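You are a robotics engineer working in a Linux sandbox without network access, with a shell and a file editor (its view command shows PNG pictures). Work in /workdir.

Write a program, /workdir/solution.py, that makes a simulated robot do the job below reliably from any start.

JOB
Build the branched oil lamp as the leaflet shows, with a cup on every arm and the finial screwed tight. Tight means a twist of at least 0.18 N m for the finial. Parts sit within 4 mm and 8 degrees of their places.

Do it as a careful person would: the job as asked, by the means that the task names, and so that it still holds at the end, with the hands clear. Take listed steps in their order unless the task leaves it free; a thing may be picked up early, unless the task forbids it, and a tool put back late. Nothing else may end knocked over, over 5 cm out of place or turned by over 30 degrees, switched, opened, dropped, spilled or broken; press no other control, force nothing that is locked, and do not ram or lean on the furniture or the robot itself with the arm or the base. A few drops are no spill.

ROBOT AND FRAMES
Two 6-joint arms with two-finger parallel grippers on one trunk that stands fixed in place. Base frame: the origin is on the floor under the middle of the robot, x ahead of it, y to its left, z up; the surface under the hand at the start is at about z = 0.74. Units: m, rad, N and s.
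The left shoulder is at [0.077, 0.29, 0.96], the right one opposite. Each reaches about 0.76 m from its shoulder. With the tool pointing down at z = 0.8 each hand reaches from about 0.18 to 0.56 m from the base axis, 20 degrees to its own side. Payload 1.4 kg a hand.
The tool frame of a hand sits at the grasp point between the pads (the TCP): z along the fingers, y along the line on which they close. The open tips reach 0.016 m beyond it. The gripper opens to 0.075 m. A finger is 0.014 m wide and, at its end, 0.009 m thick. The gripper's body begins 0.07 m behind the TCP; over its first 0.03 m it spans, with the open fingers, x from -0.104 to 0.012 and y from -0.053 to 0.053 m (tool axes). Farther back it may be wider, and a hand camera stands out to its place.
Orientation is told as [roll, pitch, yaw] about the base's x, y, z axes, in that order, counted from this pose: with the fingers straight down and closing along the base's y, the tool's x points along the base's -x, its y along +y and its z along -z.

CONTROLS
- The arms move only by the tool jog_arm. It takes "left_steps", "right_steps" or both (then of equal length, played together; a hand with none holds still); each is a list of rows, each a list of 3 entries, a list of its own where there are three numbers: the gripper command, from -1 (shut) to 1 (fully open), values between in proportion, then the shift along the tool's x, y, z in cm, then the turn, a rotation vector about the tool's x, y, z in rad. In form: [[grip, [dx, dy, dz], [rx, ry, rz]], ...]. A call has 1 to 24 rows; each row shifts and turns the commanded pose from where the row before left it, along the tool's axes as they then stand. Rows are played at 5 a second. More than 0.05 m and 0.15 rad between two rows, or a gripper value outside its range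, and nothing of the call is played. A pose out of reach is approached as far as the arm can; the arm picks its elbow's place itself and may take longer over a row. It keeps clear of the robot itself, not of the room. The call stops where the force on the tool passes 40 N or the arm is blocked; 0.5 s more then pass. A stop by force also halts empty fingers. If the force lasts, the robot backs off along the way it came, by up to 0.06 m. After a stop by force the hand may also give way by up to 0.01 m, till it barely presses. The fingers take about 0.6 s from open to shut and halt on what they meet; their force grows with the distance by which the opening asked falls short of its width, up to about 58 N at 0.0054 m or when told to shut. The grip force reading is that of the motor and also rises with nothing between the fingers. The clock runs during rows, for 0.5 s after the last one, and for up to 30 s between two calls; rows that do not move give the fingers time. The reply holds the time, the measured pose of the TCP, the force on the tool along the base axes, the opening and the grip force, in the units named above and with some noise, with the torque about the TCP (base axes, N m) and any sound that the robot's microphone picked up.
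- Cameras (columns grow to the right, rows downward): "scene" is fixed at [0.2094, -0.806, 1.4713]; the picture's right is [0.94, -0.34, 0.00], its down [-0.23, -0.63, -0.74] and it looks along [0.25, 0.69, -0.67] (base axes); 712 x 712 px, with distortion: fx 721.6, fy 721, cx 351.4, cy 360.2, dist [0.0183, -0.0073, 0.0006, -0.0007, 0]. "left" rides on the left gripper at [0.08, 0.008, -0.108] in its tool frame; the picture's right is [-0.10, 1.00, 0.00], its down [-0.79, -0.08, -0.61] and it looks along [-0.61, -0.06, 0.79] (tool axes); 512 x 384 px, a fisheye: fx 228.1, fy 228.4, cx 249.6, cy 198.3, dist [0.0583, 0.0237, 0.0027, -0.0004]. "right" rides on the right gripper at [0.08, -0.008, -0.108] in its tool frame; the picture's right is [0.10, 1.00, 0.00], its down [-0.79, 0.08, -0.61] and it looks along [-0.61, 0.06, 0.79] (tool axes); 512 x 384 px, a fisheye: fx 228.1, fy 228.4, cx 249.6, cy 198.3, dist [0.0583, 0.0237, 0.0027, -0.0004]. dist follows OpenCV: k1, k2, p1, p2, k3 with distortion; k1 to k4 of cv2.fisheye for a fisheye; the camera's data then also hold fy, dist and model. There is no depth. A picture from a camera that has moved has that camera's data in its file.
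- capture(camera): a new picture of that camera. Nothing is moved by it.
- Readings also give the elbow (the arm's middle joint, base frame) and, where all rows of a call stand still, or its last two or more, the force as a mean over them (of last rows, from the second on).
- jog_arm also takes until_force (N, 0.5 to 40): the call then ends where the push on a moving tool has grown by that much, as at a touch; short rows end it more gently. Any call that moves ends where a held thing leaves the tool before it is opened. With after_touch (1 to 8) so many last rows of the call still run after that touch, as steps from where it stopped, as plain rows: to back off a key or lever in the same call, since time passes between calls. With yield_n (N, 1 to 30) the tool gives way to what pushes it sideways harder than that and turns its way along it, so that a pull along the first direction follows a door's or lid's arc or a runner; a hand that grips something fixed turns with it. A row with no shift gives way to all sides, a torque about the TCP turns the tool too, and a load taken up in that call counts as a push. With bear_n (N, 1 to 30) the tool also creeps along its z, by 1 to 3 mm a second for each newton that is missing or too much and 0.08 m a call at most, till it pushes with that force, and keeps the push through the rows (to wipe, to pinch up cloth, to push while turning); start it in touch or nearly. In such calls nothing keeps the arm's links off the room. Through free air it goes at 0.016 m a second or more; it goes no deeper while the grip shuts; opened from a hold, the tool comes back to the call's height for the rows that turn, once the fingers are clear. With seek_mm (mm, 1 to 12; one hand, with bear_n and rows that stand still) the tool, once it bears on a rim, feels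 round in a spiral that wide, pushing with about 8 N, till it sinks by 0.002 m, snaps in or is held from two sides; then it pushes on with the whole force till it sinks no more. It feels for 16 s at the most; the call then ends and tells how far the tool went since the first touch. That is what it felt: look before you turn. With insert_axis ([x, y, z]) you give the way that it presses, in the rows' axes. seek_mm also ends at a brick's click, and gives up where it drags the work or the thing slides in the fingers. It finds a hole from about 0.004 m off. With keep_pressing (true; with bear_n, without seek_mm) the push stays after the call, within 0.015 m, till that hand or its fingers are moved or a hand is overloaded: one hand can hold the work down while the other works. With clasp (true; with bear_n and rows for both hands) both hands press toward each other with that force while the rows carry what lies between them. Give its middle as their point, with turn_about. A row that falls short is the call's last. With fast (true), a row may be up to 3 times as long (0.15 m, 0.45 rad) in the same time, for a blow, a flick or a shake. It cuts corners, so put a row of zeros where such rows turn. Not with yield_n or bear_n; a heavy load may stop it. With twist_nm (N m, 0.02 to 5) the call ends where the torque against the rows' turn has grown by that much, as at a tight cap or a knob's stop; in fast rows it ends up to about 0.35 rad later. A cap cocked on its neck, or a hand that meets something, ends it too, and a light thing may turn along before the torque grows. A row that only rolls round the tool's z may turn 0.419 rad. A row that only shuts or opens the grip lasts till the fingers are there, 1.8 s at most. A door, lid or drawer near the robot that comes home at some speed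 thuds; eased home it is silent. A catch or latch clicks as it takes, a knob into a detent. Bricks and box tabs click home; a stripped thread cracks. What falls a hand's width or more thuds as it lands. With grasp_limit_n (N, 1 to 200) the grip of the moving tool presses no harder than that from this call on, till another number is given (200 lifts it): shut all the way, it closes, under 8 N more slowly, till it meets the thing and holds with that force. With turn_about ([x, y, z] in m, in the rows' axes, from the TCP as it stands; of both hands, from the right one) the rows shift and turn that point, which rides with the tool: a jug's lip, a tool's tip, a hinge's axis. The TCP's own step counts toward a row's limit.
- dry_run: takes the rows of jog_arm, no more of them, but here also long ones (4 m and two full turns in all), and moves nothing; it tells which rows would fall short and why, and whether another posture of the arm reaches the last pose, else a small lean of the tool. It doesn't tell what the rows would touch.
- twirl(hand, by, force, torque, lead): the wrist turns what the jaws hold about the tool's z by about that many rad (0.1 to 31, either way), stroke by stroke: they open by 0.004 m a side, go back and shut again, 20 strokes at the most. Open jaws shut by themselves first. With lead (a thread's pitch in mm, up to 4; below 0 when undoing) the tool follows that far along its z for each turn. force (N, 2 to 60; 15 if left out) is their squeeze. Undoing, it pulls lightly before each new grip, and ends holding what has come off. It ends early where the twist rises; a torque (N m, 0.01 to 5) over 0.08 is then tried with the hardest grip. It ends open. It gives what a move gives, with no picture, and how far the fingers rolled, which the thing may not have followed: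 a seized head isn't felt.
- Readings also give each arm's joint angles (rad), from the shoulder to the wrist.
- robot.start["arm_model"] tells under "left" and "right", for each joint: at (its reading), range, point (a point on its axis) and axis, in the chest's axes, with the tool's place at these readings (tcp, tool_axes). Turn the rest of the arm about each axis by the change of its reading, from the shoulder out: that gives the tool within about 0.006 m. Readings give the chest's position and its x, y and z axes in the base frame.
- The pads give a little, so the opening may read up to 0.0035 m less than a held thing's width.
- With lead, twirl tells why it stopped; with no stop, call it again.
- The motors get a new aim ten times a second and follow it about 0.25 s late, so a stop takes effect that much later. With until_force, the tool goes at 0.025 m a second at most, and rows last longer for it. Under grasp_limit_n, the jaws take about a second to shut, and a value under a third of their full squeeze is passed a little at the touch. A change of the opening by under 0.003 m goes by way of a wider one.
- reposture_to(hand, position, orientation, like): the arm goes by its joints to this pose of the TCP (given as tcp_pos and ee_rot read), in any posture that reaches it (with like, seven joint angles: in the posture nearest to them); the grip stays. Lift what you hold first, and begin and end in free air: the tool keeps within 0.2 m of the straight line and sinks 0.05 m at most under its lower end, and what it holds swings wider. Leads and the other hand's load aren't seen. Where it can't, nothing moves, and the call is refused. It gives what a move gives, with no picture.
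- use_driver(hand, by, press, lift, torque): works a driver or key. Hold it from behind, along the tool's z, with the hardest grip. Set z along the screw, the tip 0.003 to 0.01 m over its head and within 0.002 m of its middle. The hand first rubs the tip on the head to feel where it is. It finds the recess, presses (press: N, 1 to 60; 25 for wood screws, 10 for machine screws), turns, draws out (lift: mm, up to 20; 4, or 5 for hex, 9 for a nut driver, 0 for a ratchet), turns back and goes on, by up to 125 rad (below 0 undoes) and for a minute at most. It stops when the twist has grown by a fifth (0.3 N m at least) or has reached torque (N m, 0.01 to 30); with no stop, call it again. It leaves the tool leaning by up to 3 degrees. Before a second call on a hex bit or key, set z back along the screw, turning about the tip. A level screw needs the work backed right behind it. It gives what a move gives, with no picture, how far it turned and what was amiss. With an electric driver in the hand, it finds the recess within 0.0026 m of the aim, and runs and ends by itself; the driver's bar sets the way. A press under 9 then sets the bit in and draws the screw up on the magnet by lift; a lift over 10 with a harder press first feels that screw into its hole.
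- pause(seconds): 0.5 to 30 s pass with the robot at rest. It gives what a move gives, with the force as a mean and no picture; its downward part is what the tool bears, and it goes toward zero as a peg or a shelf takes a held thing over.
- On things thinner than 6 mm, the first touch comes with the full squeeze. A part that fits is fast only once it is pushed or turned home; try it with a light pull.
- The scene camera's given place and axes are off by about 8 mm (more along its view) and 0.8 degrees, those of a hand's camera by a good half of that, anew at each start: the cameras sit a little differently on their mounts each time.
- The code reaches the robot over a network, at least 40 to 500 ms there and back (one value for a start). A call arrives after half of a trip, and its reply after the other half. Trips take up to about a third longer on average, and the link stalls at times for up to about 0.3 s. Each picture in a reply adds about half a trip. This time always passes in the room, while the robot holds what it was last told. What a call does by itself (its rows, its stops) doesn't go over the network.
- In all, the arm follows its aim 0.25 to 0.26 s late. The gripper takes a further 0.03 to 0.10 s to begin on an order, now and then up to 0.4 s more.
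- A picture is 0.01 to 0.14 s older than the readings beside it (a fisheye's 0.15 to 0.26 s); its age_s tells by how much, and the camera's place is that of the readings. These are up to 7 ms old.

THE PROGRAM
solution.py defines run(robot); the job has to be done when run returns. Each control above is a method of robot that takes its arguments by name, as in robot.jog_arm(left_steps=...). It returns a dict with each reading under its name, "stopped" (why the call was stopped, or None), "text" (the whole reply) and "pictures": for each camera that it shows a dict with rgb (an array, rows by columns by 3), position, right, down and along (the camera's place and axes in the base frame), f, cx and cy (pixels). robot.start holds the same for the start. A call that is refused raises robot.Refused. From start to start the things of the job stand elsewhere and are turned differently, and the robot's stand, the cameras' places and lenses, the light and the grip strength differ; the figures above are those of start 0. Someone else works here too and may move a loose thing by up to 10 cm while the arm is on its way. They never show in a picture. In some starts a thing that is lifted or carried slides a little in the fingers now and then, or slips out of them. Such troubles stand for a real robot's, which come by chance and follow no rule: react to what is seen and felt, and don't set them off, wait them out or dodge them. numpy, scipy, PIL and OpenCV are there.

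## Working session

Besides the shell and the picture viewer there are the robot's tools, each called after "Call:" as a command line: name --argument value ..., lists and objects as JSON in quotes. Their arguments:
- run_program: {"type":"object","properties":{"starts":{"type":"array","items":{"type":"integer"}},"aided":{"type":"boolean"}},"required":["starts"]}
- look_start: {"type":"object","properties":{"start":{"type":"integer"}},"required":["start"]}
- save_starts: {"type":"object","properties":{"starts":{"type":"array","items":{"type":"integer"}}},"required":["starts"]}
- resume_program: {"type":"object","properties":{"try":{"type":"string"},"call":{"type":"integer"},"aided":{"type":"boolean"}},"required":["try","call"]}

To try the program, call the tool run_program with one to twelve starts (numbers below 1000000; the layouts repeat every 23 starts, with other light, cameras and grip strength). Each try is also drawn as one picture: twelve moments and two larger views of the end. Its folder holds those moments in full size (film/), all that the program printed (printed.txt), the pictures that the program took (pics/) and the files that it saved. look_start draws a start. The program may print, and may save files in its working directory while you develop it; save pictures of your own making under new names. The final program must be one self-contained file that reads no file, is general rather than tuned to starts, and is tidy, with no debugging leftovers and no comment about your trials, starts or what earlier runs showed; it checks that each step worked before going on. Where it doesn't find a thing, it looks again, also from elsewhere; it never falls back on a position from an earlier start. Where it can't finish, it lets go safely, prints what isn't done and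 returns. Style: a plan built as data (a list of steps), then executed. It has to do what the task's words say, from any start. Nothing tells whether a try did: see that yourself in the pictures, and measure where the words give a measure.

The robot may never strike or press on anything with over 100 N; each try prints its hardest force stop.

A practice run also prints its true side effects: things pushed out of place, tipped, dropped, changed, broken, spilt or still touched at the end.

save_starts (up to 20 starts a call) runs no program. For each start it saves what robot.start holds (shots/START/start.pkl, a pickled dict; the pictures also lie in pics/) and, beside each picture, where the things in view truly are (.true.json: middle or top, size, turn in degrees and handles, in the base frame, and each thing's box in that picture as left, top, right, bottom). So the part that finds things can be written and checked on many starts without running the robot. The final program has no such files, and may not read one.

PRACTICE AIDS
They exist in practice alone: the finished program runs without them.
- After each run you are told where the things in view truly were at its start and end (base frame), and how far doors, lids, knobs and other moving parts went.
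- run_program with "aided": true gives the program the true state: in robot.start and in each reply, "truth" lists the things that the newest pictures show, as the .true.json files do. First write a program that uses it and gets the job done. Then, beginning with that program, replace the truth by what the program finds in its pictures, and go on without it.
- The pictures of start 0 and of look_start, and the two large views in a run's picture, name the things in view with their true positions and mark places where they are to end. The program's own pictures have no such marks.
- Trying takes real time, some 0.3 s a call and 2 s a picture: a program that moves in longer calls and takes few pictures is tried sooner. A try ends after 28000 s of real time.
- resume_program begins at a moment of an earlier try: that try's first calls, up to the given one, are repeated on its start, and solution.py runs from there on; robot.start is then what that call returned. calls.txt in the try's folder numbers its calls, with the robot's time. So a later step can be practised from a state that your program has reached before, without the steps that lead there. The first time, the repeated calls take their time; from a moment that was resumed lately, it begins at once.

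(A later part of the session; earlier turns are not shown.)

```bash
cd /workdir; ls -R runs/003_start0; cut -c1-260 runs/003_start0/printed.txt | grep -v '^left_\|^chest'; cat runs/003_start0/calls.txt | cut -c1-200
```

```text
runs/003_start0:
calls.txt
film
film.png
pics
printed.txt
solution.py

runs/003_start0/film:
00_0s.png
01_0s.png
02_5s.png
03_5s.png
04_5s.png
05_11s.png
06_11s.png
07_16s.png
08_16s.png
09_16s.png
10_16s.png
11_16s.png

runs/003_start0/pics:
000_left.json
000_left.png
000_right.json
000_right.png
000_scene.json
000_scene.png
017_right.json
017_right.png
022_right.json
022_right.png
## zero wall 0.35 pics [] keys ['stopped', 't', 'left_tcp_pos', 'left_ee_rot', 'left_contact_force', 'left_mean force', 'left_torque', 'left_width', 'left_finger_force', 'left_joint angles', 'left_elbow', 'right_tcp_pos', 'right_ee_rot', 'right_contact_force',
t: 0.8
right_tcp_pos: [0.3102, -0.1218, 0.9635]
right_ee_rot: [0.01, -0.002, 0.004]
right_contact_force: [1.0, -0.4, 0.3]
right_mean force: [-0.17, -0.05, -0.26]
right_torque: [0.01, 0.03, 0.01]
right_width: 0.0749
right_finger_force: 0.1
right_joint angles: [0.541, 0.271, 0.0, 1.583, 1.283, 1.562, 0.538]
right_elbow: [0.1383, -0.2565, 1.214]
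right joints allow a turn about the tool's z of: [1.571, -2.793]
## zero3 wall 0.46 pics [] keys ['stopped', 't', 'left_tcp_pos', 'left_ee_rot', 'left_contact_force', 'left_mean force', 'left_torque', 'left_width', 'left_finger_force', 'left_joint angles', 'left_elbow', 'right_tcp_pos', 'right_ee_rot', 'right_contact_force'
t: 2.1
right_tcp_pos: [0.3102, -0.1218, 0.9635]
right_ee_rot: [0.01, -0.002, 0.004]
right_contact_force: [-0.2, 0.2, -0.1]
right_mean force: [-0.02, -0.01, 0.3]
right_torque: [0.03, -0.01, 0.02]
right_width: 0.0749
right_finger_force: 0.0
right_joint angles: [0.541, 0.271, 0.0, 1.583, 1.283, 1.562, 0.538]
right_elbow: [0.1383, -0.2565, 1.214]
right joints allow a turn about the tool's z of: [1.571, -2.793]
## move wall 0.63 pics [] keys ['stopped', 't', 'left_tcp_pos', 'left_ee_rot', 'left_contact_force', 'left_torque', 'left_width', 'left_finger_force', 'left_joint angles', 'left_elbow', 'right_tcp_pos', 'right_ee_rot', 'right_contact_force', 'right_torque', 'r
t: 3.7
right_tcp_pos: [0.311, -0.2737, 0.9614]
right_ee_rot: [0.0, 0.003, 0.002]
right_contact_force: [2.5, 1.5, 2.0]
right_torque: [-0.12, 0.08, -0.08]
right_width: 0.0749
right_finger_force: 0.1
right_joint angles: [0.089, 0.098, 0.0, 1.798, 1.25, 1.571, 0.089]
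right_elbow: [0.1077, -0.2949, 1.2182]
right joints allow a turn about the tool's z of: [2.094, -2.269]
4.6 [0.3108, -0.2736, 0.9614] [-0.002, 0.005, 0.002] 0.3483467102050781
5.4 [0.3108, -0.2736, 0.9614] [-0.002, 0.005, 0.002] 0.3329589366912842
6.2 [0.3108, -0.2736, 0.9614] [-0.002, 0.005, 0.002] 0.7492349147796631
7.1 [0.3111, -0.2743, 0.9613] [0.0, 0.003, 0.002] [4.4, 0.7, 2.6] 0.32790255546569824
7.9 [0.3109, -0.2745, 0.9614] [-0.002, 0.005, 0.002] [1.3, 0.4, 0.4] 0.4191751480102539
8.8 [0.3108, -0.2766, 0.9611] [-0.002, 0.005, 0.002] [0.0, 0.6, -0.4] 0.3236849308013916
9.7 [0.311, -0.2765, 0.961] [-0.002, 0.005, 0.002] [0.9, 1.2, 0.3] 0.362734317779541
10.5 [0.3108, -0.2776, 0.9613] [-0.002, 0.005, 0.002] [2.3, 1.6, 0.1] 0.3447577953338623
11.3 [0.311, -0.2787, 0.961] [-0.002, 0.005, 0.002] [2.2, 0.2, -0.2] 0.7757399082183838
12.2 [0.3111, -0.2798, 0.961] [-0.002, 0.005, 0.002] [1.7, 0.3, 0.3] 0.32134151458740234
13.1 [0.3108, -0.2808, 0.9611] [-0.002, 0.005, 0.002] [1.3, -0.2, 0.2] 0.3188741207122803
## cap wall 0.73 pics ['right'] keys ['stopped', 'taken', 'truth']
taken
[{'name': 'lamp foot', 'centre': [0.49, -0.04, 0.849], 'size': [0.146, 0.146, 0.218], 'yaw': -90.0, 'tilt': 0, 'foot_top_z': [0.74, 0.958]}, {'name': 'drip dish', 'centre': [0.699, -0.294, 0.751], 'size': [0.123, 0.12, 0.022], 'yaw': 126.0, 'tilt': 0, 'foot_to
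## pause wall 0.42 pics [] keys ['stopped', 't', 'left_tcp_pos', 'left_ee_rot', 'left_contact_force', 'left_mean force', 'left_torque', 'left_width', 'left_finger_force', 'left_joint angles', 'left_elbow', 'right_tcp_pos', 'right_ee_rot', 'right_contact_force'
t: 14.4
right_tcp_pos: [0.3108, -0.2807, 0.9611]
right_ee_rot: [-0.002, 0.005, 0.002]
right_contact_force: [1.4, 0.9, 0.5]
right_mean force: [1.45, 0.75, 0.39]
right_torque: [-0.07, -0.02, -0.04]
right_width: 0.0749
right_finger_force: 0.0
right_joint angles: [0.065, 0.098, 0.0, 1.799, 1.25, 1.571, 0.063]
right_elbow: [0.1057, -0.2973, 1.2223]
## dry wall 0.14 pics [] keys ['stopped', 'right hand would fall short', 'truth']
right hand would fall short: row 1 (row 1: joint 4 at its end (1 is at the shoulder); short by 0.193 m and 0.0 rad; no clear posture reaches the last pose from here)
## repost wall 0.43 pics [] keys ['stopped', 't', 'left_tcp_pos', 'left_ee_rot', 'left_contact_force', 'left_torque', 'left_width', 'left_finger_force', 'left_joint angles', 'left_elbow', 'right_tcp_pos', 'right_ee_rot', 'right_contact_force', 'right_torque', 
t: 15.7
right_tcp_pos: [0.399, -0.4011, 0.9209]
right_ee_rot: [-0.009, 0.002, 0.3]
right_contact_force: [-8.4, 1.0, -1.8]
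right_torque: [-0.06, -0.04, -0.06]
right_width: 0.0749
right_finger_force: 0.0
right_joint angles: [-0.223, 0.473, 0.0, 1.471, 1.194, 1.58, -0.524]
right_elbow: [0.1972, -0.3311, 1.1939]
## cap wall 0.96 pics ['right'] keys ['stopped', 'taken', 'truth']
taken
[{'name': 'lamp foot', 'centre': [0.49, -0.04, 0.849], 'size': [0.146, 0.146, 0.218], 'yaw': -90.0, 'tilt': 0, 'foot_top_z': [0.74, 0.958]}, {'name': 'drip dish', 'centre': [0.699, -0.294, 0.751], 'size': [0.123, 0.12, 0.022], 'yaw': 126.0, 'tilt': 0, 'foot_to
matmul 0.23215842247009277
loop 0.4320526123046875
1 0.8 s jog_arm
2 2.1 s jog_arm
3 3.7 s jog_arm
4 4.6 s jog_arm
5 5.4 s jog_arm
6 6.2 s jog_arm
7 7.1 s jog_arm
8 7.9 s jog_arm
9 8.8 s jog_arm
10 9.7 s jog_arm
11 10.5 s jog_arm
12 11.3 s jog_arm
13 12.2 s jog_arm
14 13.1 s jog_arm
15 13.2 s capture
16 14.4 s pause
17 14.6 s dry_run
18 15.7 s reposture_to
19 15.8 s capture
```

```bash
cd /workdir; cat > src/kin.py <<'E'
import numpy as np
import cv2
from scipy.spatial.transform import Rotation


# ---------------------------------------------------------------- poses

EX, EY, EZ = np.eye(3)
DOWN = np.diag([-1.0, 1.0, -1.0])        # tool axes with the fingers straight down
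TABLE = 0.74


def unit(v):
    v = np.asarray(v, float)
    return v / np.linalg.norm(v, axis=-1, keepdims=True)


def wrap(a):
    return (a + np.pi) % (2 * np.pi) - np.pi


def rot(v):
    """Rotation matrix of a rotation vector."""
    return cv2.Rodrigues(np.asarray(v, float).reshape(3, 1))[0]


def rotvec(R):
    return Rotation.from_matrix(R).as_rotvec()


def spin(axis, angle):
    """Rotation(s) about the x, y or z axis (0, 1, 2); angle may be an array."""
    angle = np.asarray(angle, float)
    c, s = np.cos(angle), np.sin(angle)
    R = np.zeros(angle.shape + (3, 3))
    i, j = (axis + 1) % 3, (axis + 2) % 3
    R[..., axis, axis] = 1
    R[..., i, i] = R[..., j, j] = c
    R[..., j, i], R[..., i, j] = s, -s
    return R


def pose(R=None, p=(0, 0, 0)):
    R = np.eye(3) if R is None else np.asarray(R, float)
    p = np.asarray(p, float)
    T = np.zeros(np.broadcast_shapes(R.shape[:-2], p.shape[:-1]) + (4, 4))
    T[..., :3, :3], T[..., :3, 3], T[..., 3, 3] = R, p, 1
    return T


def shift(x=0.0, y=0.0, z=0.0):
    return pose(p=(x, y, z))


def inv(T):
    Rt = np.swapaxes(T[..., :3, :3], -1, -2)
    return pose(Rt, -(Rt @ T[..., :3, 3:])[..., 0])


def apply(T, points):
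    return np.asarray(points, float) @ np.swapaxes(T[..., :3, :3], -1, -2) + (
        T[:3, 3] if T.ndim == 2 else T[..., None, :3, 3])


def moved(T, d):
    """The pose T shifted by d along the base axes."""
    T = T.copy()
    T[..., :3, 3] += d
    return T


def twist(x):
    """Pose from six numbers: a shift and a rotation vector."""
    return pose(rot(x[3:6]), x[:3])


def untwist(T):
    return np.r_[T[:3, 3], rotvec(T[:3, :3])]


def gap(A, B):
    """Distance and angle between two poses."""
    d = untwist(inv(A) @ B)
    return np.linalg.norm(d[:3]), np.linalg.norm(d[3:])


def between(A, B, s):
    return A @ twist(s * untwist(inv(A) @ B))


# ---------------------------------------------------------------- kinematics

SIDES = ('left', 'right')
SIGN = {'left': 1.0, 'right': -1.0}
Q_LOW = np.array([-2.583, -1.535, 0.035, -1.535, 0.035, -2.059])
Q_HIGH = np.array([3.019, 2.059, 3.054, 1.535, 3.106, 2.059])
UPPER_ARM, FOREARM, WRIST_DROP = 0.264, np.array([0.245, 0.0, 0.06]), 0.074
WRIST_IN_TOOL = np.array([-0.044, 0.0, -0.1663])


def shoulder(side):
    return np.array([0.06, 0.3 * SIGN[side], 0.96])


def link_frames(side, q):
    """Poses of the six links (the last one is the tool) for joint angles q (..., 6)."""
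    q, s = np.asarray(q, float), SIGN[side]
    f1 = pose(spin(2, -s * q[..., 0]), shoulder(side))
    f2 = f1 @ pose(spin(1, q[..., 1]), (0.02, 0, 0))
    f3 = f2 @ pose(spin(1, q[..., 2] - np.pi / 2), (0, 0, UPPER_ARM))
    f4 = f3 @ pose(spin(1, q[..., 3] - np.pi / 2), FOREARM)
    f5 = f4 @ pose(spin(0, s * (q[..., 4] - np.pi / 2)), (0, 0, -WRIST_DROP))
    f6 = f5 @ pose(spin(2, s * q[..., 5]) @ DOWN) @ pose(p=-WRIST_IN_TOOL)
    return f1, f2, f3, f4, f5, f6


def forward(side, q):
    return link_frames(side, q)[5]


def inverse(side, T):
    """Joint angles for tool poses T (..., 4, 4), and how far (rad) they keep from the joints' ends."""
    s, R = SIGN[side], T[..., :3, :3]
    w = T[..., :3, 3] + R @ WRIST_IN_TOOL - shoulder(side)
    azimuth = np.arctan2(w[..., 1], w[..., 0])
    M = spin(2, -azimuth) @ R @ DOWN
    pitch = np.arctan2(M[..., 0, 2], M[..., 2, 2])
    sway = -np.arcsin(np.clip(M[..., 1, 2], -1, 1))
    roll = np.arctan2(M[..., 1, 0], M[..., 1, 1])
    u = np.hypot(w[..., 0], w[..., 1]) - 0.02 + WRIST_DROP * np.sin(pitch)
    v = w[..., 2] + WRIST_DROP * np.cos(pitch)
    a, b = UPPER_ARM, np.linalg.norm(FOREARM)
    cosine = (u * u + v * v - a * a - b * b) / (2 * a * b)
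    bend = np.arccos(np.clip(cosine, -1, 1))
    lean = np.arctan2(u, v) - np.arctan2(b * np.sin(bend), a + b * np.cos(bend))
    elbow = bend + np.arctan2(FOREARM[2], FOREARM[0])
    q = np.stack([-s * azimuth, lean, elbow, wrap(pitch - lean - elbow + np.pi),
                  np.pi / 2 + s * sway, s * roll], -1)
    room = np.minimum(q - Q_LOW, Q_HIGH - q).min(-1)
    room = np.minimum(room, np.where(cosine < 1, bend - 0.3, -0.3 - (cosine - 1)))
    return q, room
E
cat > /tmp/t.py <<'E'
import sys; sys.path.insert(0,'/workdir/src')
from kin import *
import pickle
np.set_printoptions(precision=4,suppress=True,linewidth=170)
for s in range(0,23,3):
  d=pickle.load(open(f'/workdir/shots/{s}/start.pkl','rb'))
  for h in SIDES:
    m=d['arm_model'][h]; q=np.delete(m['at'],2); T=forward(h,q)
    Tm=pose(Rotation.from_euler('xyz',d[h+'_ee_rot']).as_matrix()@DOWN,d[h+'_tcp_pos'])
    p=d['pictures'][h]; C=pose(np.c_[p['right'],p['down'],p['along']],p['position'])
    print(s,h,untwist(inv(T)@Tm),np.abs(inverse(h,T)[0]-q).max().round(6),untwist(inv(T)@C),p['f'],p['cx'],p['cy'])
for h in SIDES:
  q=np.random.uniform(Q_LOW,Q_HIGH,(10000,6)); q[:,0]=np.random.uniform(-1,1,10000); q[:,1]=np.random.uniform(0,1.3,10000);q[:,2]=np.random.uniform(.6,2,10000)
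  print((np.abs(inverse(h,forward(h,q))[0]-q).max(1)<1e-6).mean())
E
python3 /tmp/t.py
```

```text
0 left [ 0.0001  0.0001  0.      0.0001 -0.0007 -0.0005] 0.0 [ 0.0802  0.0083 -0.1073 -0.498  -0.5473  1.6007] 228.1 249.6 198.3
0 right [ 0.      0.0002 -0.0001  0.0001 -0.0011 -0.0012] 0.0 [ 0.0797 -0.0085 -0.1079 -0.5352 -0.484   1.4145] 228.1 249.6 198.3
3 left [-0.     -0.0001 -0.     -0.0007 -0.0007 -0.0006] 0.0 [ 0.0799  0.0083 -0.1072 -0.4957 -0.5477  1.6025] 228.1 249.6 198.3
3 right [ 0.0001  0.      0.     -0.0009  0.0009 -0.0007] 0.0 [ 0.0801 -0.0087 -0.1079 -0.5329 -0.4834  1.4164] 228.1 249.6 198.3
6 left [-0.0002 -0.      0.0001 -0.0002  0.0006 -0.0003] 0.0 [ 0.0799  0.0075 -0.1071 -0.4969 -0.5479  1.602 ] 228.1 249.6 198.3
6 right [ 0.      0.     -0.0001 -0.0003 -0.0003 -0.0002] 0.0 [ 0.0792 -0.0078 -0.108  -0.5338 -0.4843  1.4159] 228.1 249.6 198.3
9 left [-0.0001  0.0001 -0.      0.0006  0.0003 -0.0009] 0.0 [ 0.0797  0.0076 -0.1072 -0.4963 -0.5481  1.6003] 228.1 249.6 198.3
9 right [-0.0002  0.     -0.0001 -0.     -0.0008 -0.0001] 0.0 [ 0.0795 -0.0076 -0.1079 -0.5332 -0.4843  1.4142] 228.1 249.6 198.3
12 left [-0.0001  0.      0.      0.0001 -0.0004 -0.    ] 0.0 [ 0.0802  0.0082 -0.1072 -0.4963 -0.5482  1.6016] 228.1 249.6 198.3
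12 right [ 0.0001 -0.      0.0001  0.0007 -0.0002 -0.0003] 0.0 [ 0.0797 -0.0083 -0.1077 -0.5329 -0.4844  1.4153] 228.1 249.6 198.3
15 left [ 0.0002 -0.     -0.0001  0.0005  0.0002  0.0005] 0.0 [ 0.0796  0.0075 -0.1073 -0.4971 -0.5472  1.6003] 228.1 249.6 198.3
15 right [-0.0001  0.      0.     -0.001  -0.0001  0.0002] 0.0 [ 0.0801 -0.0073 -0.1077 -0.5341 -0.4836  1.4141] 228.1 249.6 198.3
18 left [-0.0002  0.      0.      0.0004  0.      0.0005] 0.0 [ 0.0798  0.0074 -0.1073 -0.4983 -0.5487  1.6004] 228.1 249.6 198.3
18 right [ 0.0001 -0.0001  0.0001  0.0013 -0.0008 -0.0013] 0.0 [ 0.0797 -0.0074 -0.1079 -0.5348 -0.4849  1.4144] 228.1 249.6 198.3
21 left [-0.     -0.      0.0001 -0.0005  0.0008 -0.0008] 0.0 [ 0.0803  0.0073 -0.1072 -0.4961 -0.5454  1.602 ] 228.1 249.6 198.3
21 right [ 0.0001  0.0001  0.0001  0.0004 -0.0006  0.0001] 0.0 [ 0.079  -0.0082 -0.1078 -0.5326 -0.4821  1.4159] 228.1 249.6 198.3
1.0
1.0
```

```bash
cd /workdir; cat > exp/base0.py <<'E'
import pickle, time
LOG=[]
def reading(r, side):
    return pose(Rotation.from_euler('xyz', r[side + '_ee_rot']).as_matrix() @ DOWN, r[side + '_tcp_pos'])
CAM={'left':twist(np.array([0.0799,0.0078,-0.1072,-0.497,-0.5477,1.6012])),'right':twist(np.array([0.0797,-0.008,-0.1079,-0.5338,-0.4838,1.415]))}
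def tool(pitch=0,yaw=0,p=(0,0,0),roll=0):
    return pose(spin(2,np.radians(yaw))@spin(1,-np.radians(pitch))@spin(0,np.radians(roll))@DOWN,p)
class H:
    def __init__(s,robot,side):
        s.robot,s.side,s.grip=robot,side,1.0; s.take(robot.start); s.cmd=s.T.copy()
    def take(s,r):
        s.r=r; s.T=reading(r,s.side); s.q=np.delete(r[s.side+'_joint angles'],2); s.width=r[s.side+'_width']; s.F=np.array(r[s.side+'_contact_force'])
    def play(s,poses,hold=0,**kw):
        rows=[];C=s.cmd; cs=[]
        for P in poses:
            d=untwist(inv(C)@P); rows.append([s.grip,list(100*d[:3]),list(d[3:])]); C=P; cs.append(P)
        for i in range(hold): rows.append([s.grip,[0,0,0],[0,0,0]]); cs.append(C)
        for i in range(0,len(rows),24):
            r=s.robot.jog_arm(**{s.side+'_steps':rows[i:i+24]},**kw); s.take(r); s.cmd=cs[min(i+23,len(cs)-1)]
            if r['stopped']:
                print('stopped',r['stopped']); s.cmd=s.T.copy(); break
        return r
    def line(s,T,step=0.04,**kw):
        d,a=gap(s.cmd,T); n=int(max(d/step,a/0.13))+1
        return s.play([between(s.cmd,T,(i+1)/n) for i in range(n)],**kw)
    def joint(s,T,**kw):
        q0,_=inverse(s.side,s.cmd); q1,room=inverse(s.side,T)
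        if room<0: print('UNREACHABLE',room,q1); return None
        n=1
        while True:
            P=forward(s.side,q0+np.linspace(0,1,n+1)[:,None]*(q1-q0))
            if all(gap(P[i],P[i+1])[0]<0.045 and gap(P[i],P[i+1])[1]<0.14 for i in range(n)): break
            n+=1
        return s.play(list(P[1:]),**kw)
    def fix(s,T,n=1):
        for i in range(n): s.play([T@inv(s.T)@s.cmd])
    def over(s,T,z=0.9):
        if inverse(s.side,T)[1]<0: print('UNREACHABLE',T[:3,3],inverse(s.side,T)); return False
        if s.cmd[2,3]<z-0.005: s.joint(moved(s.cmd,(0,0,z-s.cmd[2,3])))
        if T[2,3]<z-0.005: s.joint(moved(T,(0,0,z-T[2,3])))
        s.joint(T); return True
    def setgrip(s,g,**kw):
        s.grip=g; return s.play([s.cmd],hold=1,**kw)
    def snap(s,tag='',cam=None):
        r=s.robot.capture(camera=cam or s.side); p=r['pictures'][cam or s.side]
        LOG.append(dict(tag=tag,side=s.side,cam=cam or s.side,pic=p,T=s.T.copy(),cmd=s.cmd.copy(),q=s.q.copy(),width=s.width,F=s.F,truth=r.get('truth'),r={k:v for k,v in s.r.items() if k not in('pictures','truth')}))
        return r
def save():
    pickle.dump(LOG,open('log.pkl','wb'))
def from_cam(side,pitch,yaw,c,roll=0):
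    T=tool(pitch,yaw,roll=roll); T[:3,3]=np.array(c)-T[:3,:3]@CAM[side][:3,3]; return T
E
cat > exp/e1.py <<'E'
def run(robot):
    L,R=H(robot,'left'),H(robot,'right')
    try:
        def views(h,name,p,yaw,side=True):
            p=np.array(p); f=np.array([np.cos(np.radians(yaw)),np.sin(np.radians(yaw)),0])
            T=from_cam(h.side,20,yaw,p-0.03*f+(0,0,0.11))
            if h.over(T): h.snap(name+' top')
            if side:
                T=from_cam(h.side,65,yaw,p-0.065*f+(0,0,0.045))
                if h.over(T): h.snap(name+' side')
        R.over(tool(0,0,(0.3,-0.35,0.97))); R.snap('over')
        views(R,'tall',(0.416,-0.326,0.775),-30)
        views(R,'short',(0.441,-0.484,0.755),-30)
        views(R,'bowl',(0.50,-0.40,0.755),0)
        views(R,'finial',(0.585,-0.345,0.755),0)
        views(R,'dish',(0.68,-0.294,0.765),0)
        views(R,'cross',(0.481,-0.2,0.755),0,False)
        views(R,'straight',(0.362,-0.164,0.755),0,False)
        R.over(tool(0,0,(0.3,-0.3,1.0)))
        for z in (1.0,):
            T=from_cam('right',30,45,(0.47,-0.06,1.06)); R.over(T,1.0); R.snap('rodtop')
            T=from_cam('right',65,45,(0.45,-0.08,0.99)); R.over(T,1.0); R.snap('rodtop2')
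        R.over(tool(0,0,(0.3,-0.35,1.0)),1.0)
        L.over(tool(0,0,(0.3,0.3,0.97))); L.snap('over')
        views(L,'long',(0.336,0.092,0.745),-20,False)
        views(L,'long2',(0.521,0.146,0.745),-10,False)
        views(L,'cup',(0.461,0.231,0.75),0)
        views(L,'rack',(0.542,0.36,0.77),0)
        views(L,'shortarm',(0.359,0.189,0.75),0,False)
        views(L,'long3',(0.677,0.215,0.745),0,False)
        L.over(tool(0,0,(0.35,0.3,1.0))); L.snap('open')
        for g in (0.5,0,-0.5,-1):
            L.setgrip(g); L.snap('grip %g'%g); print(g,L.width)
        # leaflet
        L.setgrip(1)
        T=from_cam('left',45,-10,(0.62,0.18,1.0)); L.over(T,1.0); L.snap('leaf')
    finally: save()
E
cat > build.sh <<'E'
#!/bin/bash
cd /workdir; cat "$@" > solution.py; python3 -c "import ast;ast.parse(open('/workdir/solution.py').read())"
E
chmod +x build.sh; ./build.sh src/kin.py exp/base0.py exp/e1.py
```

```text
(no output)
```

Call:
run_program --starts '[0]' --aided true

```text
start 0: the program ran to its end; ended at 86 s after 81 calls; force stops 0; side effects: none; picture: runs/004_start0/film.png
truly, at the start (base frame, m): lamp foot middle [0.49, -0.04, 0.849], turned -90.0 degrees; drip dish middle [0.699, -0.294, 0.751], turned 126.0 degrees; short baluster middle [0.441, -0.484, 0.755], turned -53.0 degrees; cross hub middle [0.481, -0.2, 0.749], turned -50.0 degrees; long lamp arm middle [0.521, 0.146, 0.747], turned -10.0 degrees; oil cup middle [0.377, -0.016, 0.754], turned -92.0 degrees; long lamp arm middle [0.684, 0.34, 0.747], turned 108.0 degrees; oil cup middle [0.461, 0.231, 0.754], turned -161.0 degrees; long lamp arm middle [0.677, 0.215, 0.748], turned 133.0 degrees; oil cup middle [0.642, -0.082, 0.754], turned -145.0 degrees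; long lamp arm middle [0.336, 0.092, 0.747], turned -26.0 degrees; oil cup middle [0.668, 0.058, 0.754], turned -154.0 degrees; tall baluster middle [0.416, -0.326, 0.77], turned 58.0 degrees; straight hub middle [0.362, -0.164, 0.749], turned -88.0 degrees; short lamp arm middle [0.542, 0.384, 0.766], turned -89.0 degrees; oil cup middle [0.668, 0.141, 0.754], turned 155.0 degrees
truly, at the end (base frame, m): lamp foot middle [0.49, -0.04, 0.849], turned -90.0 degrees; drip dish middle [0.699, -0.294, 0.751], turned 126.0 degrees; short baluster middle [0.441, -0.484, 0.755], turned -53.0 degrees; cross hub middle [0.481, -0.2, 0.749], turned -50.0 degrees; long lamp arm middle [0.521, 0.146, 0.747], turned -10.0 degrees; oil cup middle [0.377, -0.016, 0.754], turned -92.0 degrees; long lamp arm middle [0.684, 0.34, 0.747], turned 108.0 degrees; oil cup middle [0.461, 0.231, 0.754], turned -161.0 degrees; long lamp arm middle [0.677, 0.215, 0.748], turned 133.0 degrees; oil cup middle [0.642, -0.082, 0.754], turned -145.0 degrees; long lamp arm middle [0.336, 0.092, 0.747], turned -26.0 degrees; oil cup middle [0.668, 0.058, 0.754], turned -154.0 degrees; tall baluster middle [0.416, -0.326, 0.77], turned 58.0 degrees; straight hub middle [0.362, -0.164, 0.749], turned -88.0 degrees; short lamp arm middle [0.542, 0.384, 0.766], turned -89.0 degrees; oil cup middle [0.668, 0.141, 0.754], turned 155.0 degrees
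UNREACHABLE [ 0.66679748 -0.337       0.79086617] (array([-0.0624961 ,  1.4404275 ,  0.24017101,  1.11255588,  1.54943369,
       -0.05873606]), np.float64(-0.5854969637874365))
UNREACHABLE [ 0.76179748 -0.286       0.80086617] (array([0.02039742, 1.44400491, 0.24017101, 1.10841774, 1.57777223,
       0.01916762]), np.float64(-1.4352039244757944))
UNREACHABLE [0.55129764 0.03261135 1.00640586] (array([ 0.57961191,  1.05888177,  0.24017101,  1.32812558,  1.4684493 ,
       -0.17884369]), np.float64(-0.6973325020360812))
UNREACHABLE [0.60014964 0.12412346 0.78159236] (array([0.3187092 , 1.31494289, 0.51298248, 0.96794006, 1.61995666,
       0.13559089]), np.float64(-0.027188527761297654))
UNREACHABLE [0.623746   0.3522     0.80659236] (array([-0.09493199,  1.28986494,  0.46441255,  1.0396972 ,  1.53837074,
       -0.0892382 ]), np.float64(-0.0757584566616138))
UNREACHABLE [0.758746   0.2072     0.78159236] (array([0.1350023 , 1.47407103, 0.24017101, 1.08121223, 1.61684598,
       0.12695061]), np.float64(-1.4460501683137406))
0.5 0.0561
0 0.0378
-0.5 0.0192
-1 0.0
UNREACHABLE [0.74893529 0.1493449  0.98069598] (array([0.22098322, 1.18533662, 0.24017101, 0.93122646, 1.60363574,
       0.03285714]), np.float64(-0.9108604012059911))
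```

```bash
cd /workdir; cat > mont.py <<'E'
import sys,pickle,cv2,numpy as np
def mont(ims,path,cols=4,labels=None):
    ims=[im.copy() for im in ims]
    h=max(i.shape[0] for i in ims); w=max(i.shape[1] for i in ims)
    rows=(len(ims)+cols-1)//cols
    out=np.zeros((rows*h,cols*w,3),np.uint8)
    for k,im in enumerate(ims):
        y,x=(k//cols)*h,(k%cols)*w
        out[y:y+im.shape[0],x:x+im.shape[1]]=im if im.ndim==3 else im[...,None]
        if labels: cv2.putText(out,str(labels[k]),(x+4,y+16),0,0.55,(0,255,255),1,cv2.LINE_AA)
    cv2.imwrite(path,out[...,::-1])
if __name__=='__main__':
    L=pickle.load(open(sys.argv[1],'rb')); idx=eval(sys.argv[2]) if len(sys.argv)>2 else range(len(L))
    mont([L[i]['pic']['rgb'] for i in idx],'v/m.png',int(sys.argv[3]) if len(sys.argv)>3 else 4,[f"{i} {L[i]['tag']}" for i in idx])
E
python3 mont.py runs/004_start0/log.pkl "range(12)"; cp v/m.png v/m0.png;  python3 mont.py runs/004_start0/log.pkl "range(12,len(L))"
```

```text
(no output)
```

View /workdir/v/m0.png

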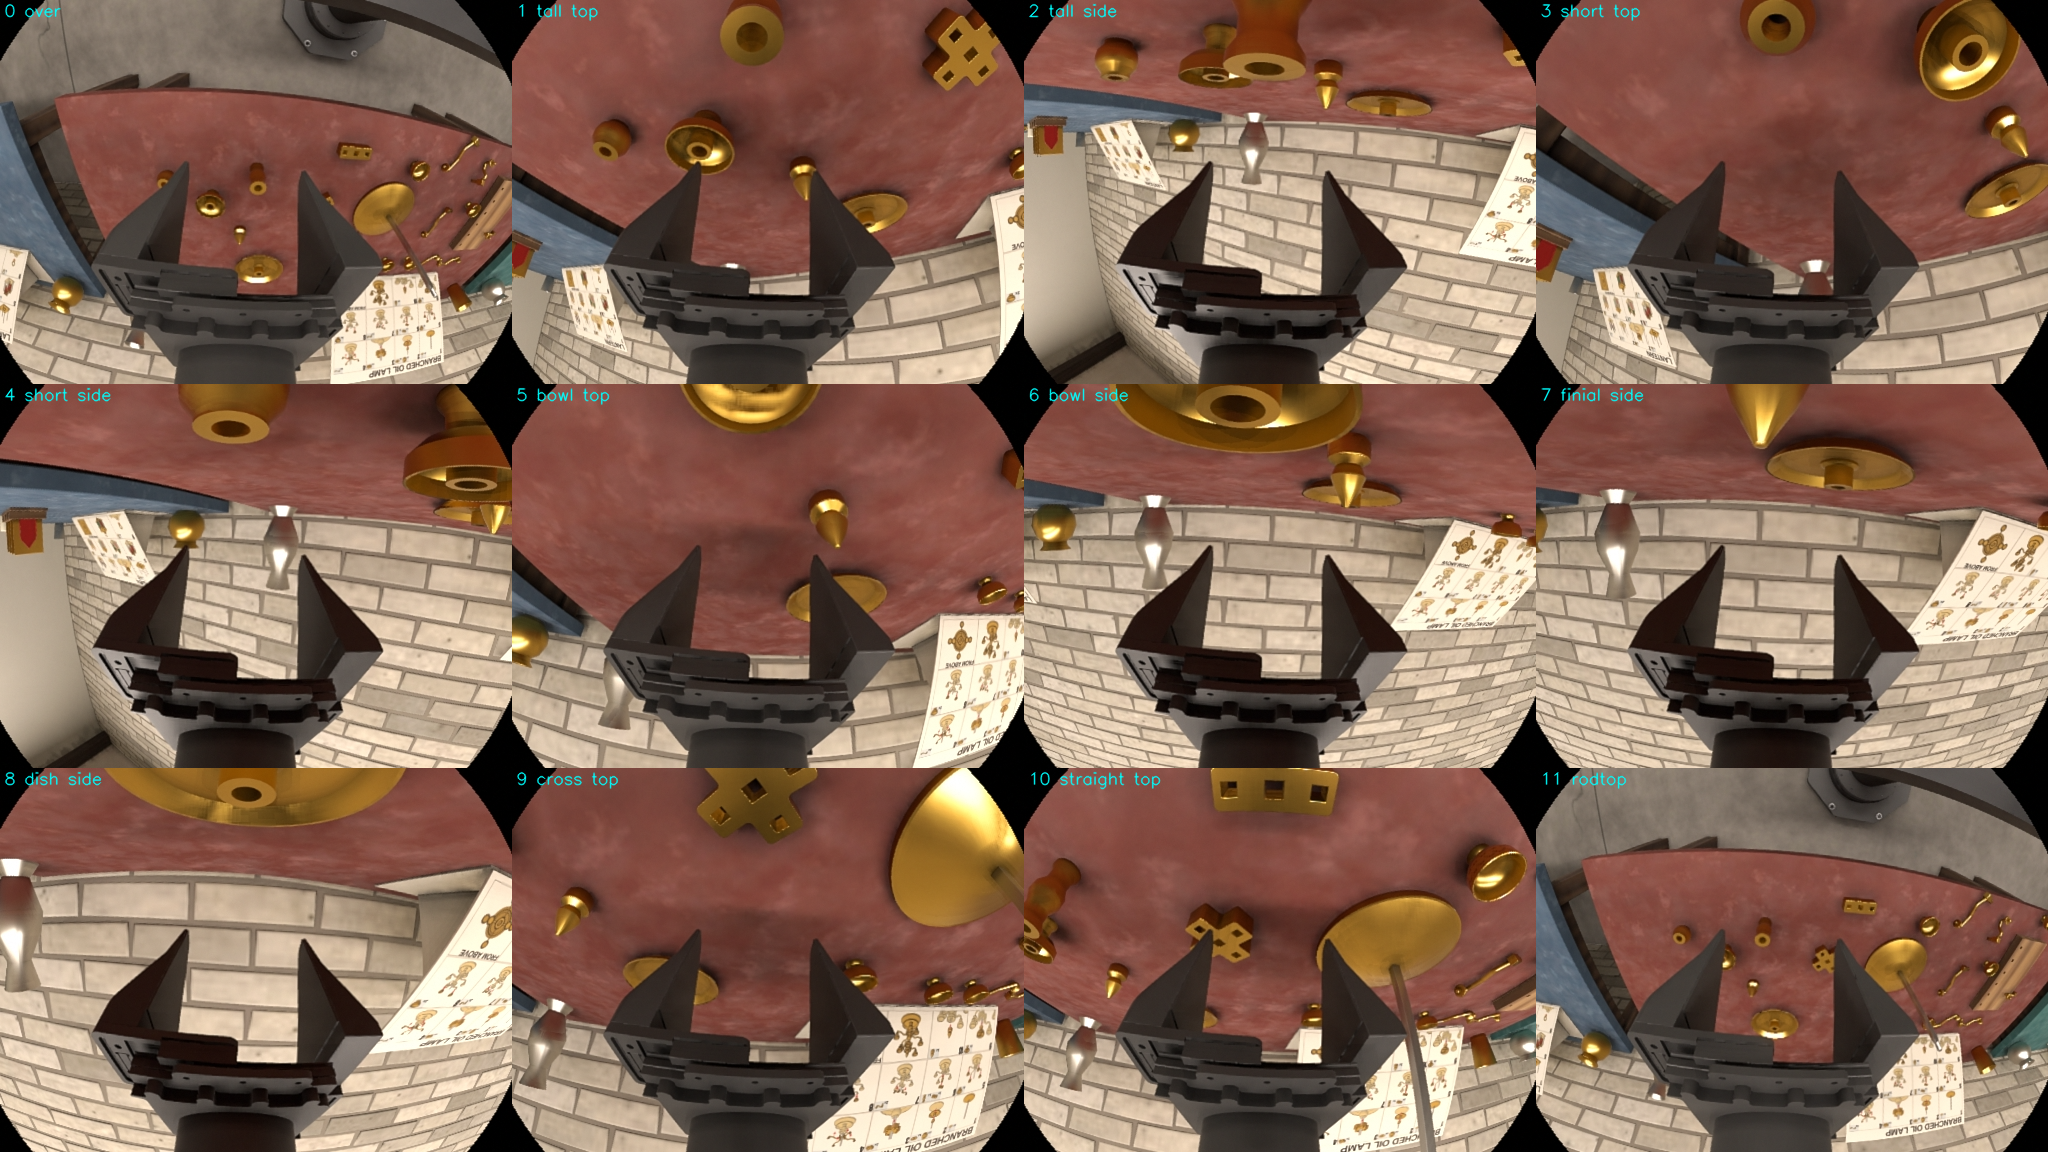

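View /workdir/v/m.png

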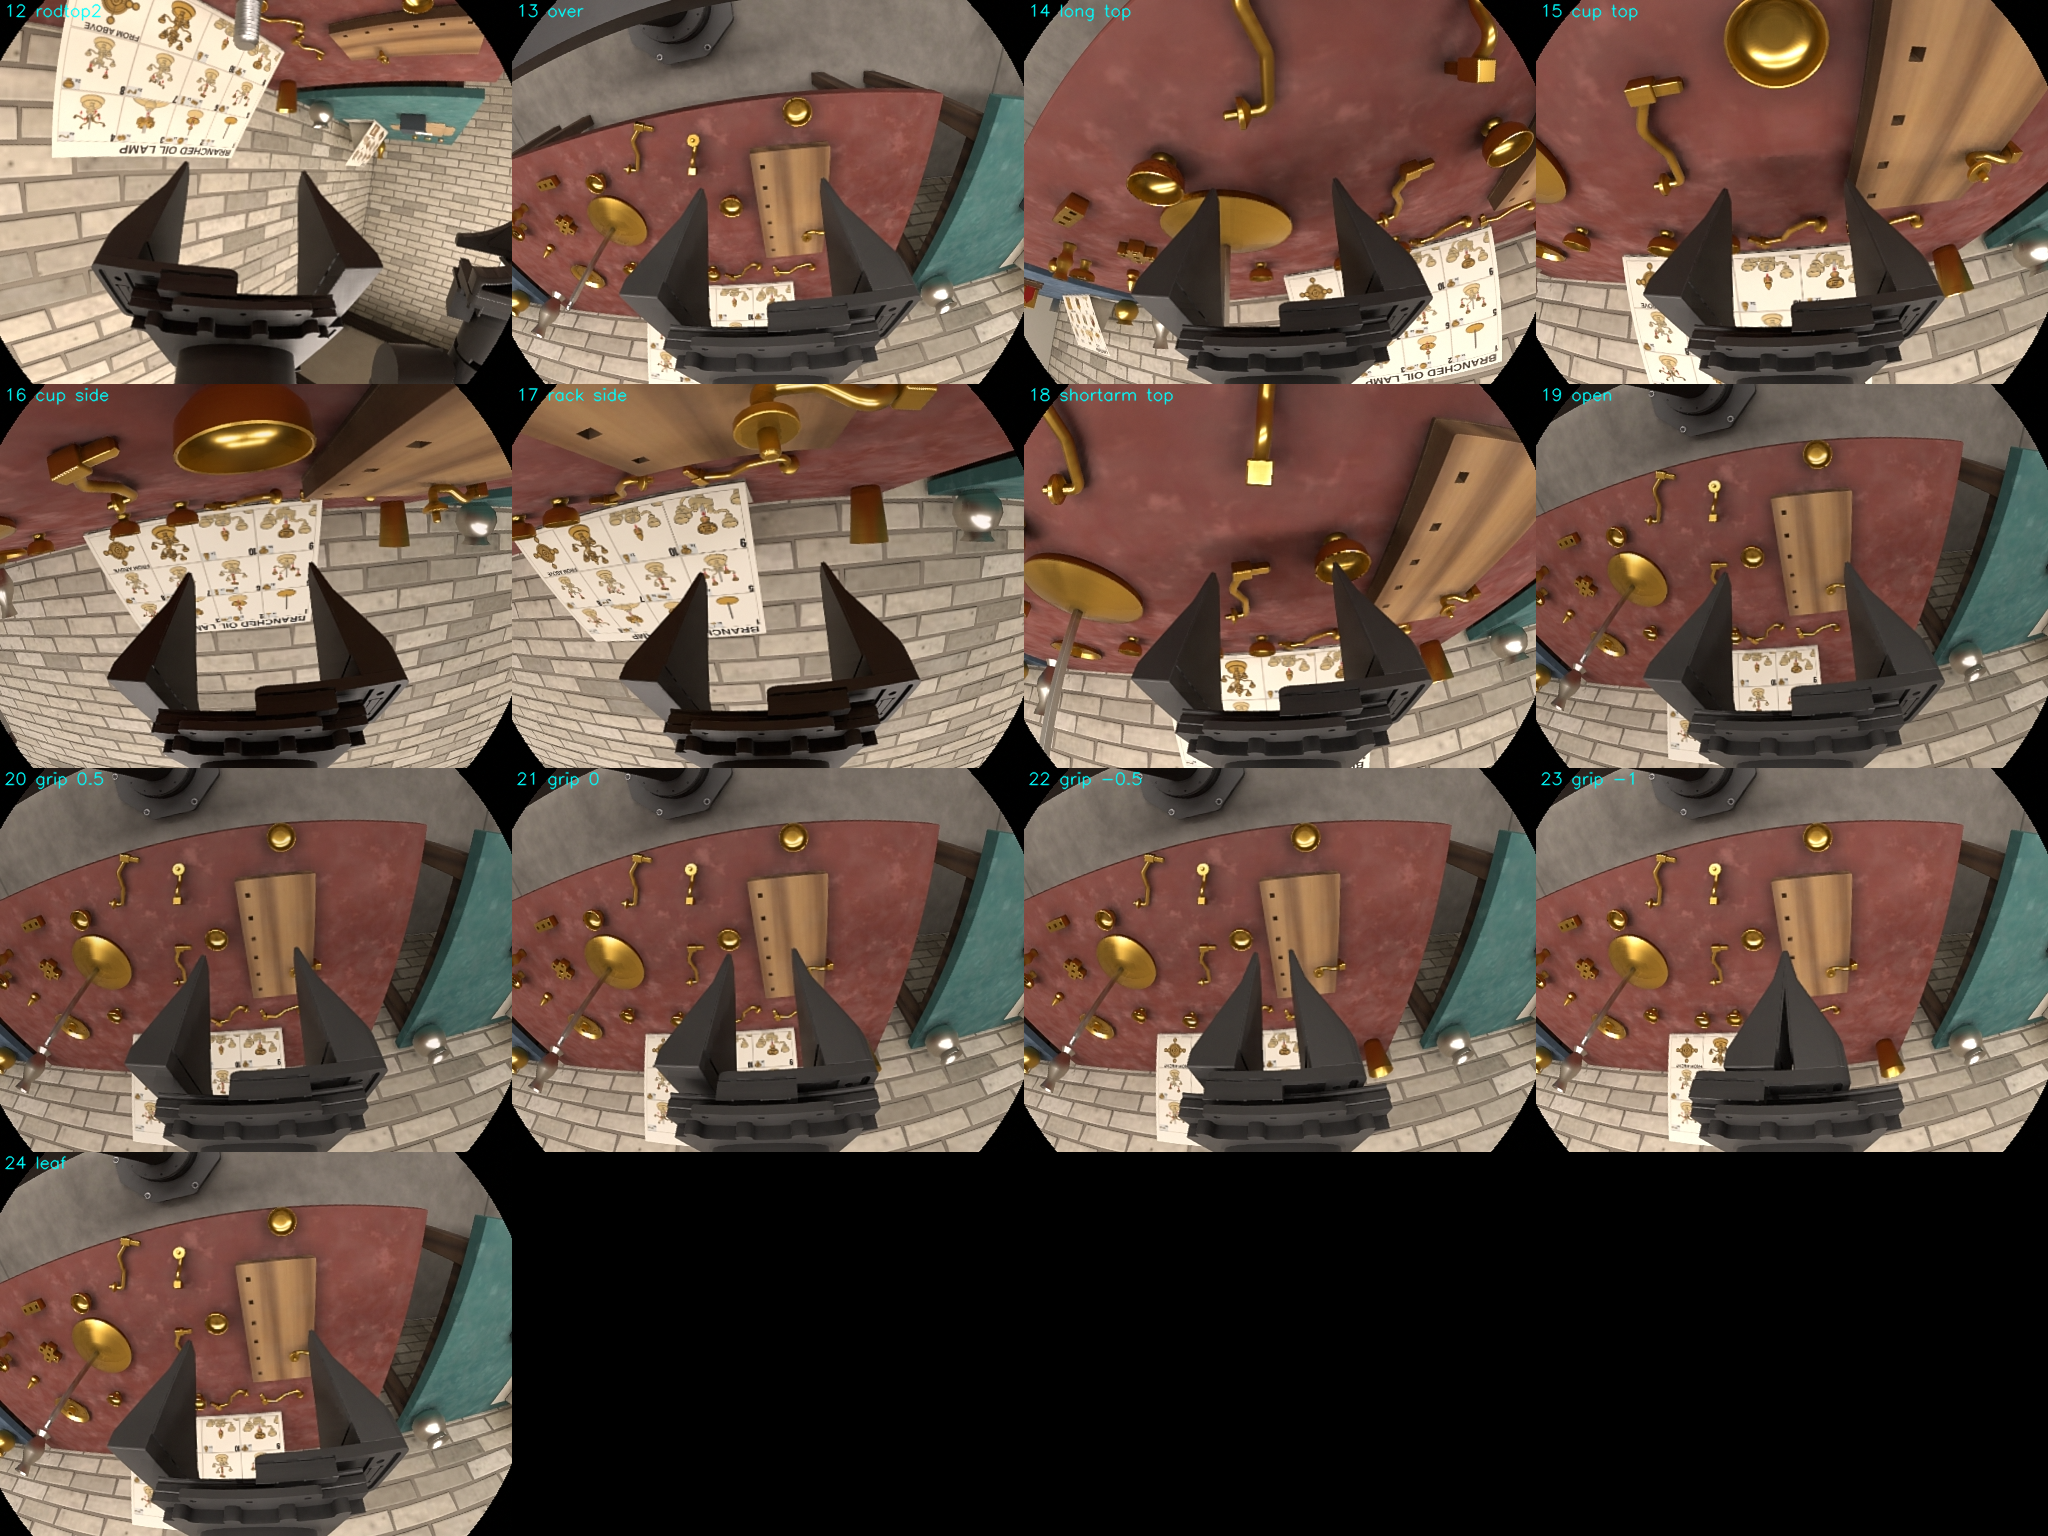

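```bash
cd /workdir
cat > src/cam.py <<'E'


# ---------------------------------------------------------------- cameras

class Lens:
    """Projection between camera coordinates and pixels, for both lens models."""

    def __init__(self, picture):
        self.f = np.array([picture['f'], picture.get('fy', picture['f'])], float)
        self.c = np.array([picture['cx'], picture['cy']], float)
        self.k = np.array(picture.get('dist', np.zeros(5)), float)
        self.fisheye = picture.get('model') == 'fisheye'
        self.height, self.width = picture['rgb'].shape[:2]
        self._grid = None

    def project(self, X):
        x, y, z = X[..., 0], X[..., 1], X[..., 2]
        k = self.k
        if self.fisheye:
            r = np.sqrt(x * x + y * y) + 1e-12
            t = np.minimum(np.arctan2(r, z), 1.6)
            t2 = t * t
            s = t * (1 + t2 * (k[0] + t2 * (k[1] + t2 * (k[2] + t2 * k[3])))) / r
            u, v = x * s, y * s
        else:
            z = np.maximum(z, 1e-3)
            x, y = np.clip(x / z, -1.5, 1.5), np.clip(y / z, -1.5, 1.5)
            r2 = x * x + y * y
            s = 1 + r2 * (k[0] + r2 * (k[1] + r2 * k[4]))
            u = x * s + 2 * k[2] * x * y + k[3] * (r2 + 2 * x * x)
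            v = y * s + 2 * k[3] * x * y + k[2] * (r2 + 2 * y * y)
        return np.stack([u * self.f[0] + self.c[0], v * self.f[1] + self.c[1]], -1)

    def rays(self, uv):
        d = (np.asarray(uv, float) - self.c) / self.f
        k = self.k
        if self.fisheye:
            r = np.linalg.norm(d, axis=-1) + 1e-12
            t = r.copy()
            for _ in range(8):
                t2 = t * t
                t -= (t * (1 + t2 * (k[0] + t2 * (k[1] + t2 * (k[2] + t2 * k[3])))) - r) / (
                    1 + t2 * (3 * k[0] + t2 * (5 * k[1] + t2 * (7 * k[2] + t2 * 9 * k[3]))))
            return np.concatenate([d * (np.sin(t) / r)[..., None], np.cos(t)[..., None]], -1)
        X = np.concatenate([d, np.ones(d.shape[:-1] + (1,))], -1)
        for _ in range(5):
            X[..., :2] += d - (self.project(X) - self.c) / self.f
        return unit(X)

    @property
    def grid(self):
        """The ray of every pixel."""
        if self._grid is None:
            self._grid = self.rays(np.stack(np.meshgrid(np.arange(self.width), np.arange(self.height)), -1))
        return self._grid


def stated_pose(picture):
    u, _, vt = np.linalg.svd(np.c_[picture['right'], picture['down'], picture['along']])
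    return pose(u @ vt, picture['position'])
E
cat > dev.py <<'E'
import sys,pickle,json,time,os
for f in os.environ.get('MODS','kin cam').split():
    exec(compile(open(f'/workdir/src/{f}.py').read(),f'/workdir/src/{f}.py','exec'))
from mont import mont
np.set_printoptions(precision=4,suppress=True,linewidth=170)
E
cat > /tmp/t.py <<'E'
exec(open('/workdir/dev.py').read())
L=pickle.load(open('runs/004_start0/log.pkl','rb'))
ims=[]
for i in [0,1,3,9,10,11,13,19]:
    p=L[i]['pic']; lens=Lens(p); C=stated_pose(p)
    y0=-0.6 if L[i]['side']=='right' else -0.05
    xs,ys=np.meshgrid(0.2+np.arange(500)*0.001,y0+np.arange(600)*0.001,indexing='ij')
    uv=lens.project(apply(inv(C),np.stack([xs,ys,0*xs+TABLE],-1))).astype(np.float32)
    im=cv2.remap(p['rgb'],uv[...,0],uv[...,1],cv2.INTER_CUBIC)
    g=np.log(im.astype(np.float32)[...,1]+5); g=cv2.GaussianBlur(g,(0,0),1.0)-cv2.GaussianBlur(g,(0,0),8)
    ims.append(im); ims.append(np.repeat(np.clip(128+g*1200,0,255).astype(np.uint8)[...,None],3,2))
mont(ims[:8]+ims[12:],'v/m.png',4)
E
PYTHONPATH=/workdir python3 /tmp/t.py
```

```text
Traceback (most recent call last):
  File "/tmp/t.py", line 1, in <module>
    exec(open('/workdir/dev.py').read())
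    ~~~~^^^^^^^^^^^^^^^^^^^^^^^^^^^^^^^^
  File "<string>", line 3, in <module>
  File "/workdir/src/kin.py", line 2, in <module>
    import cv2
ModuleNotFoundError: No module named 'cv2'
```

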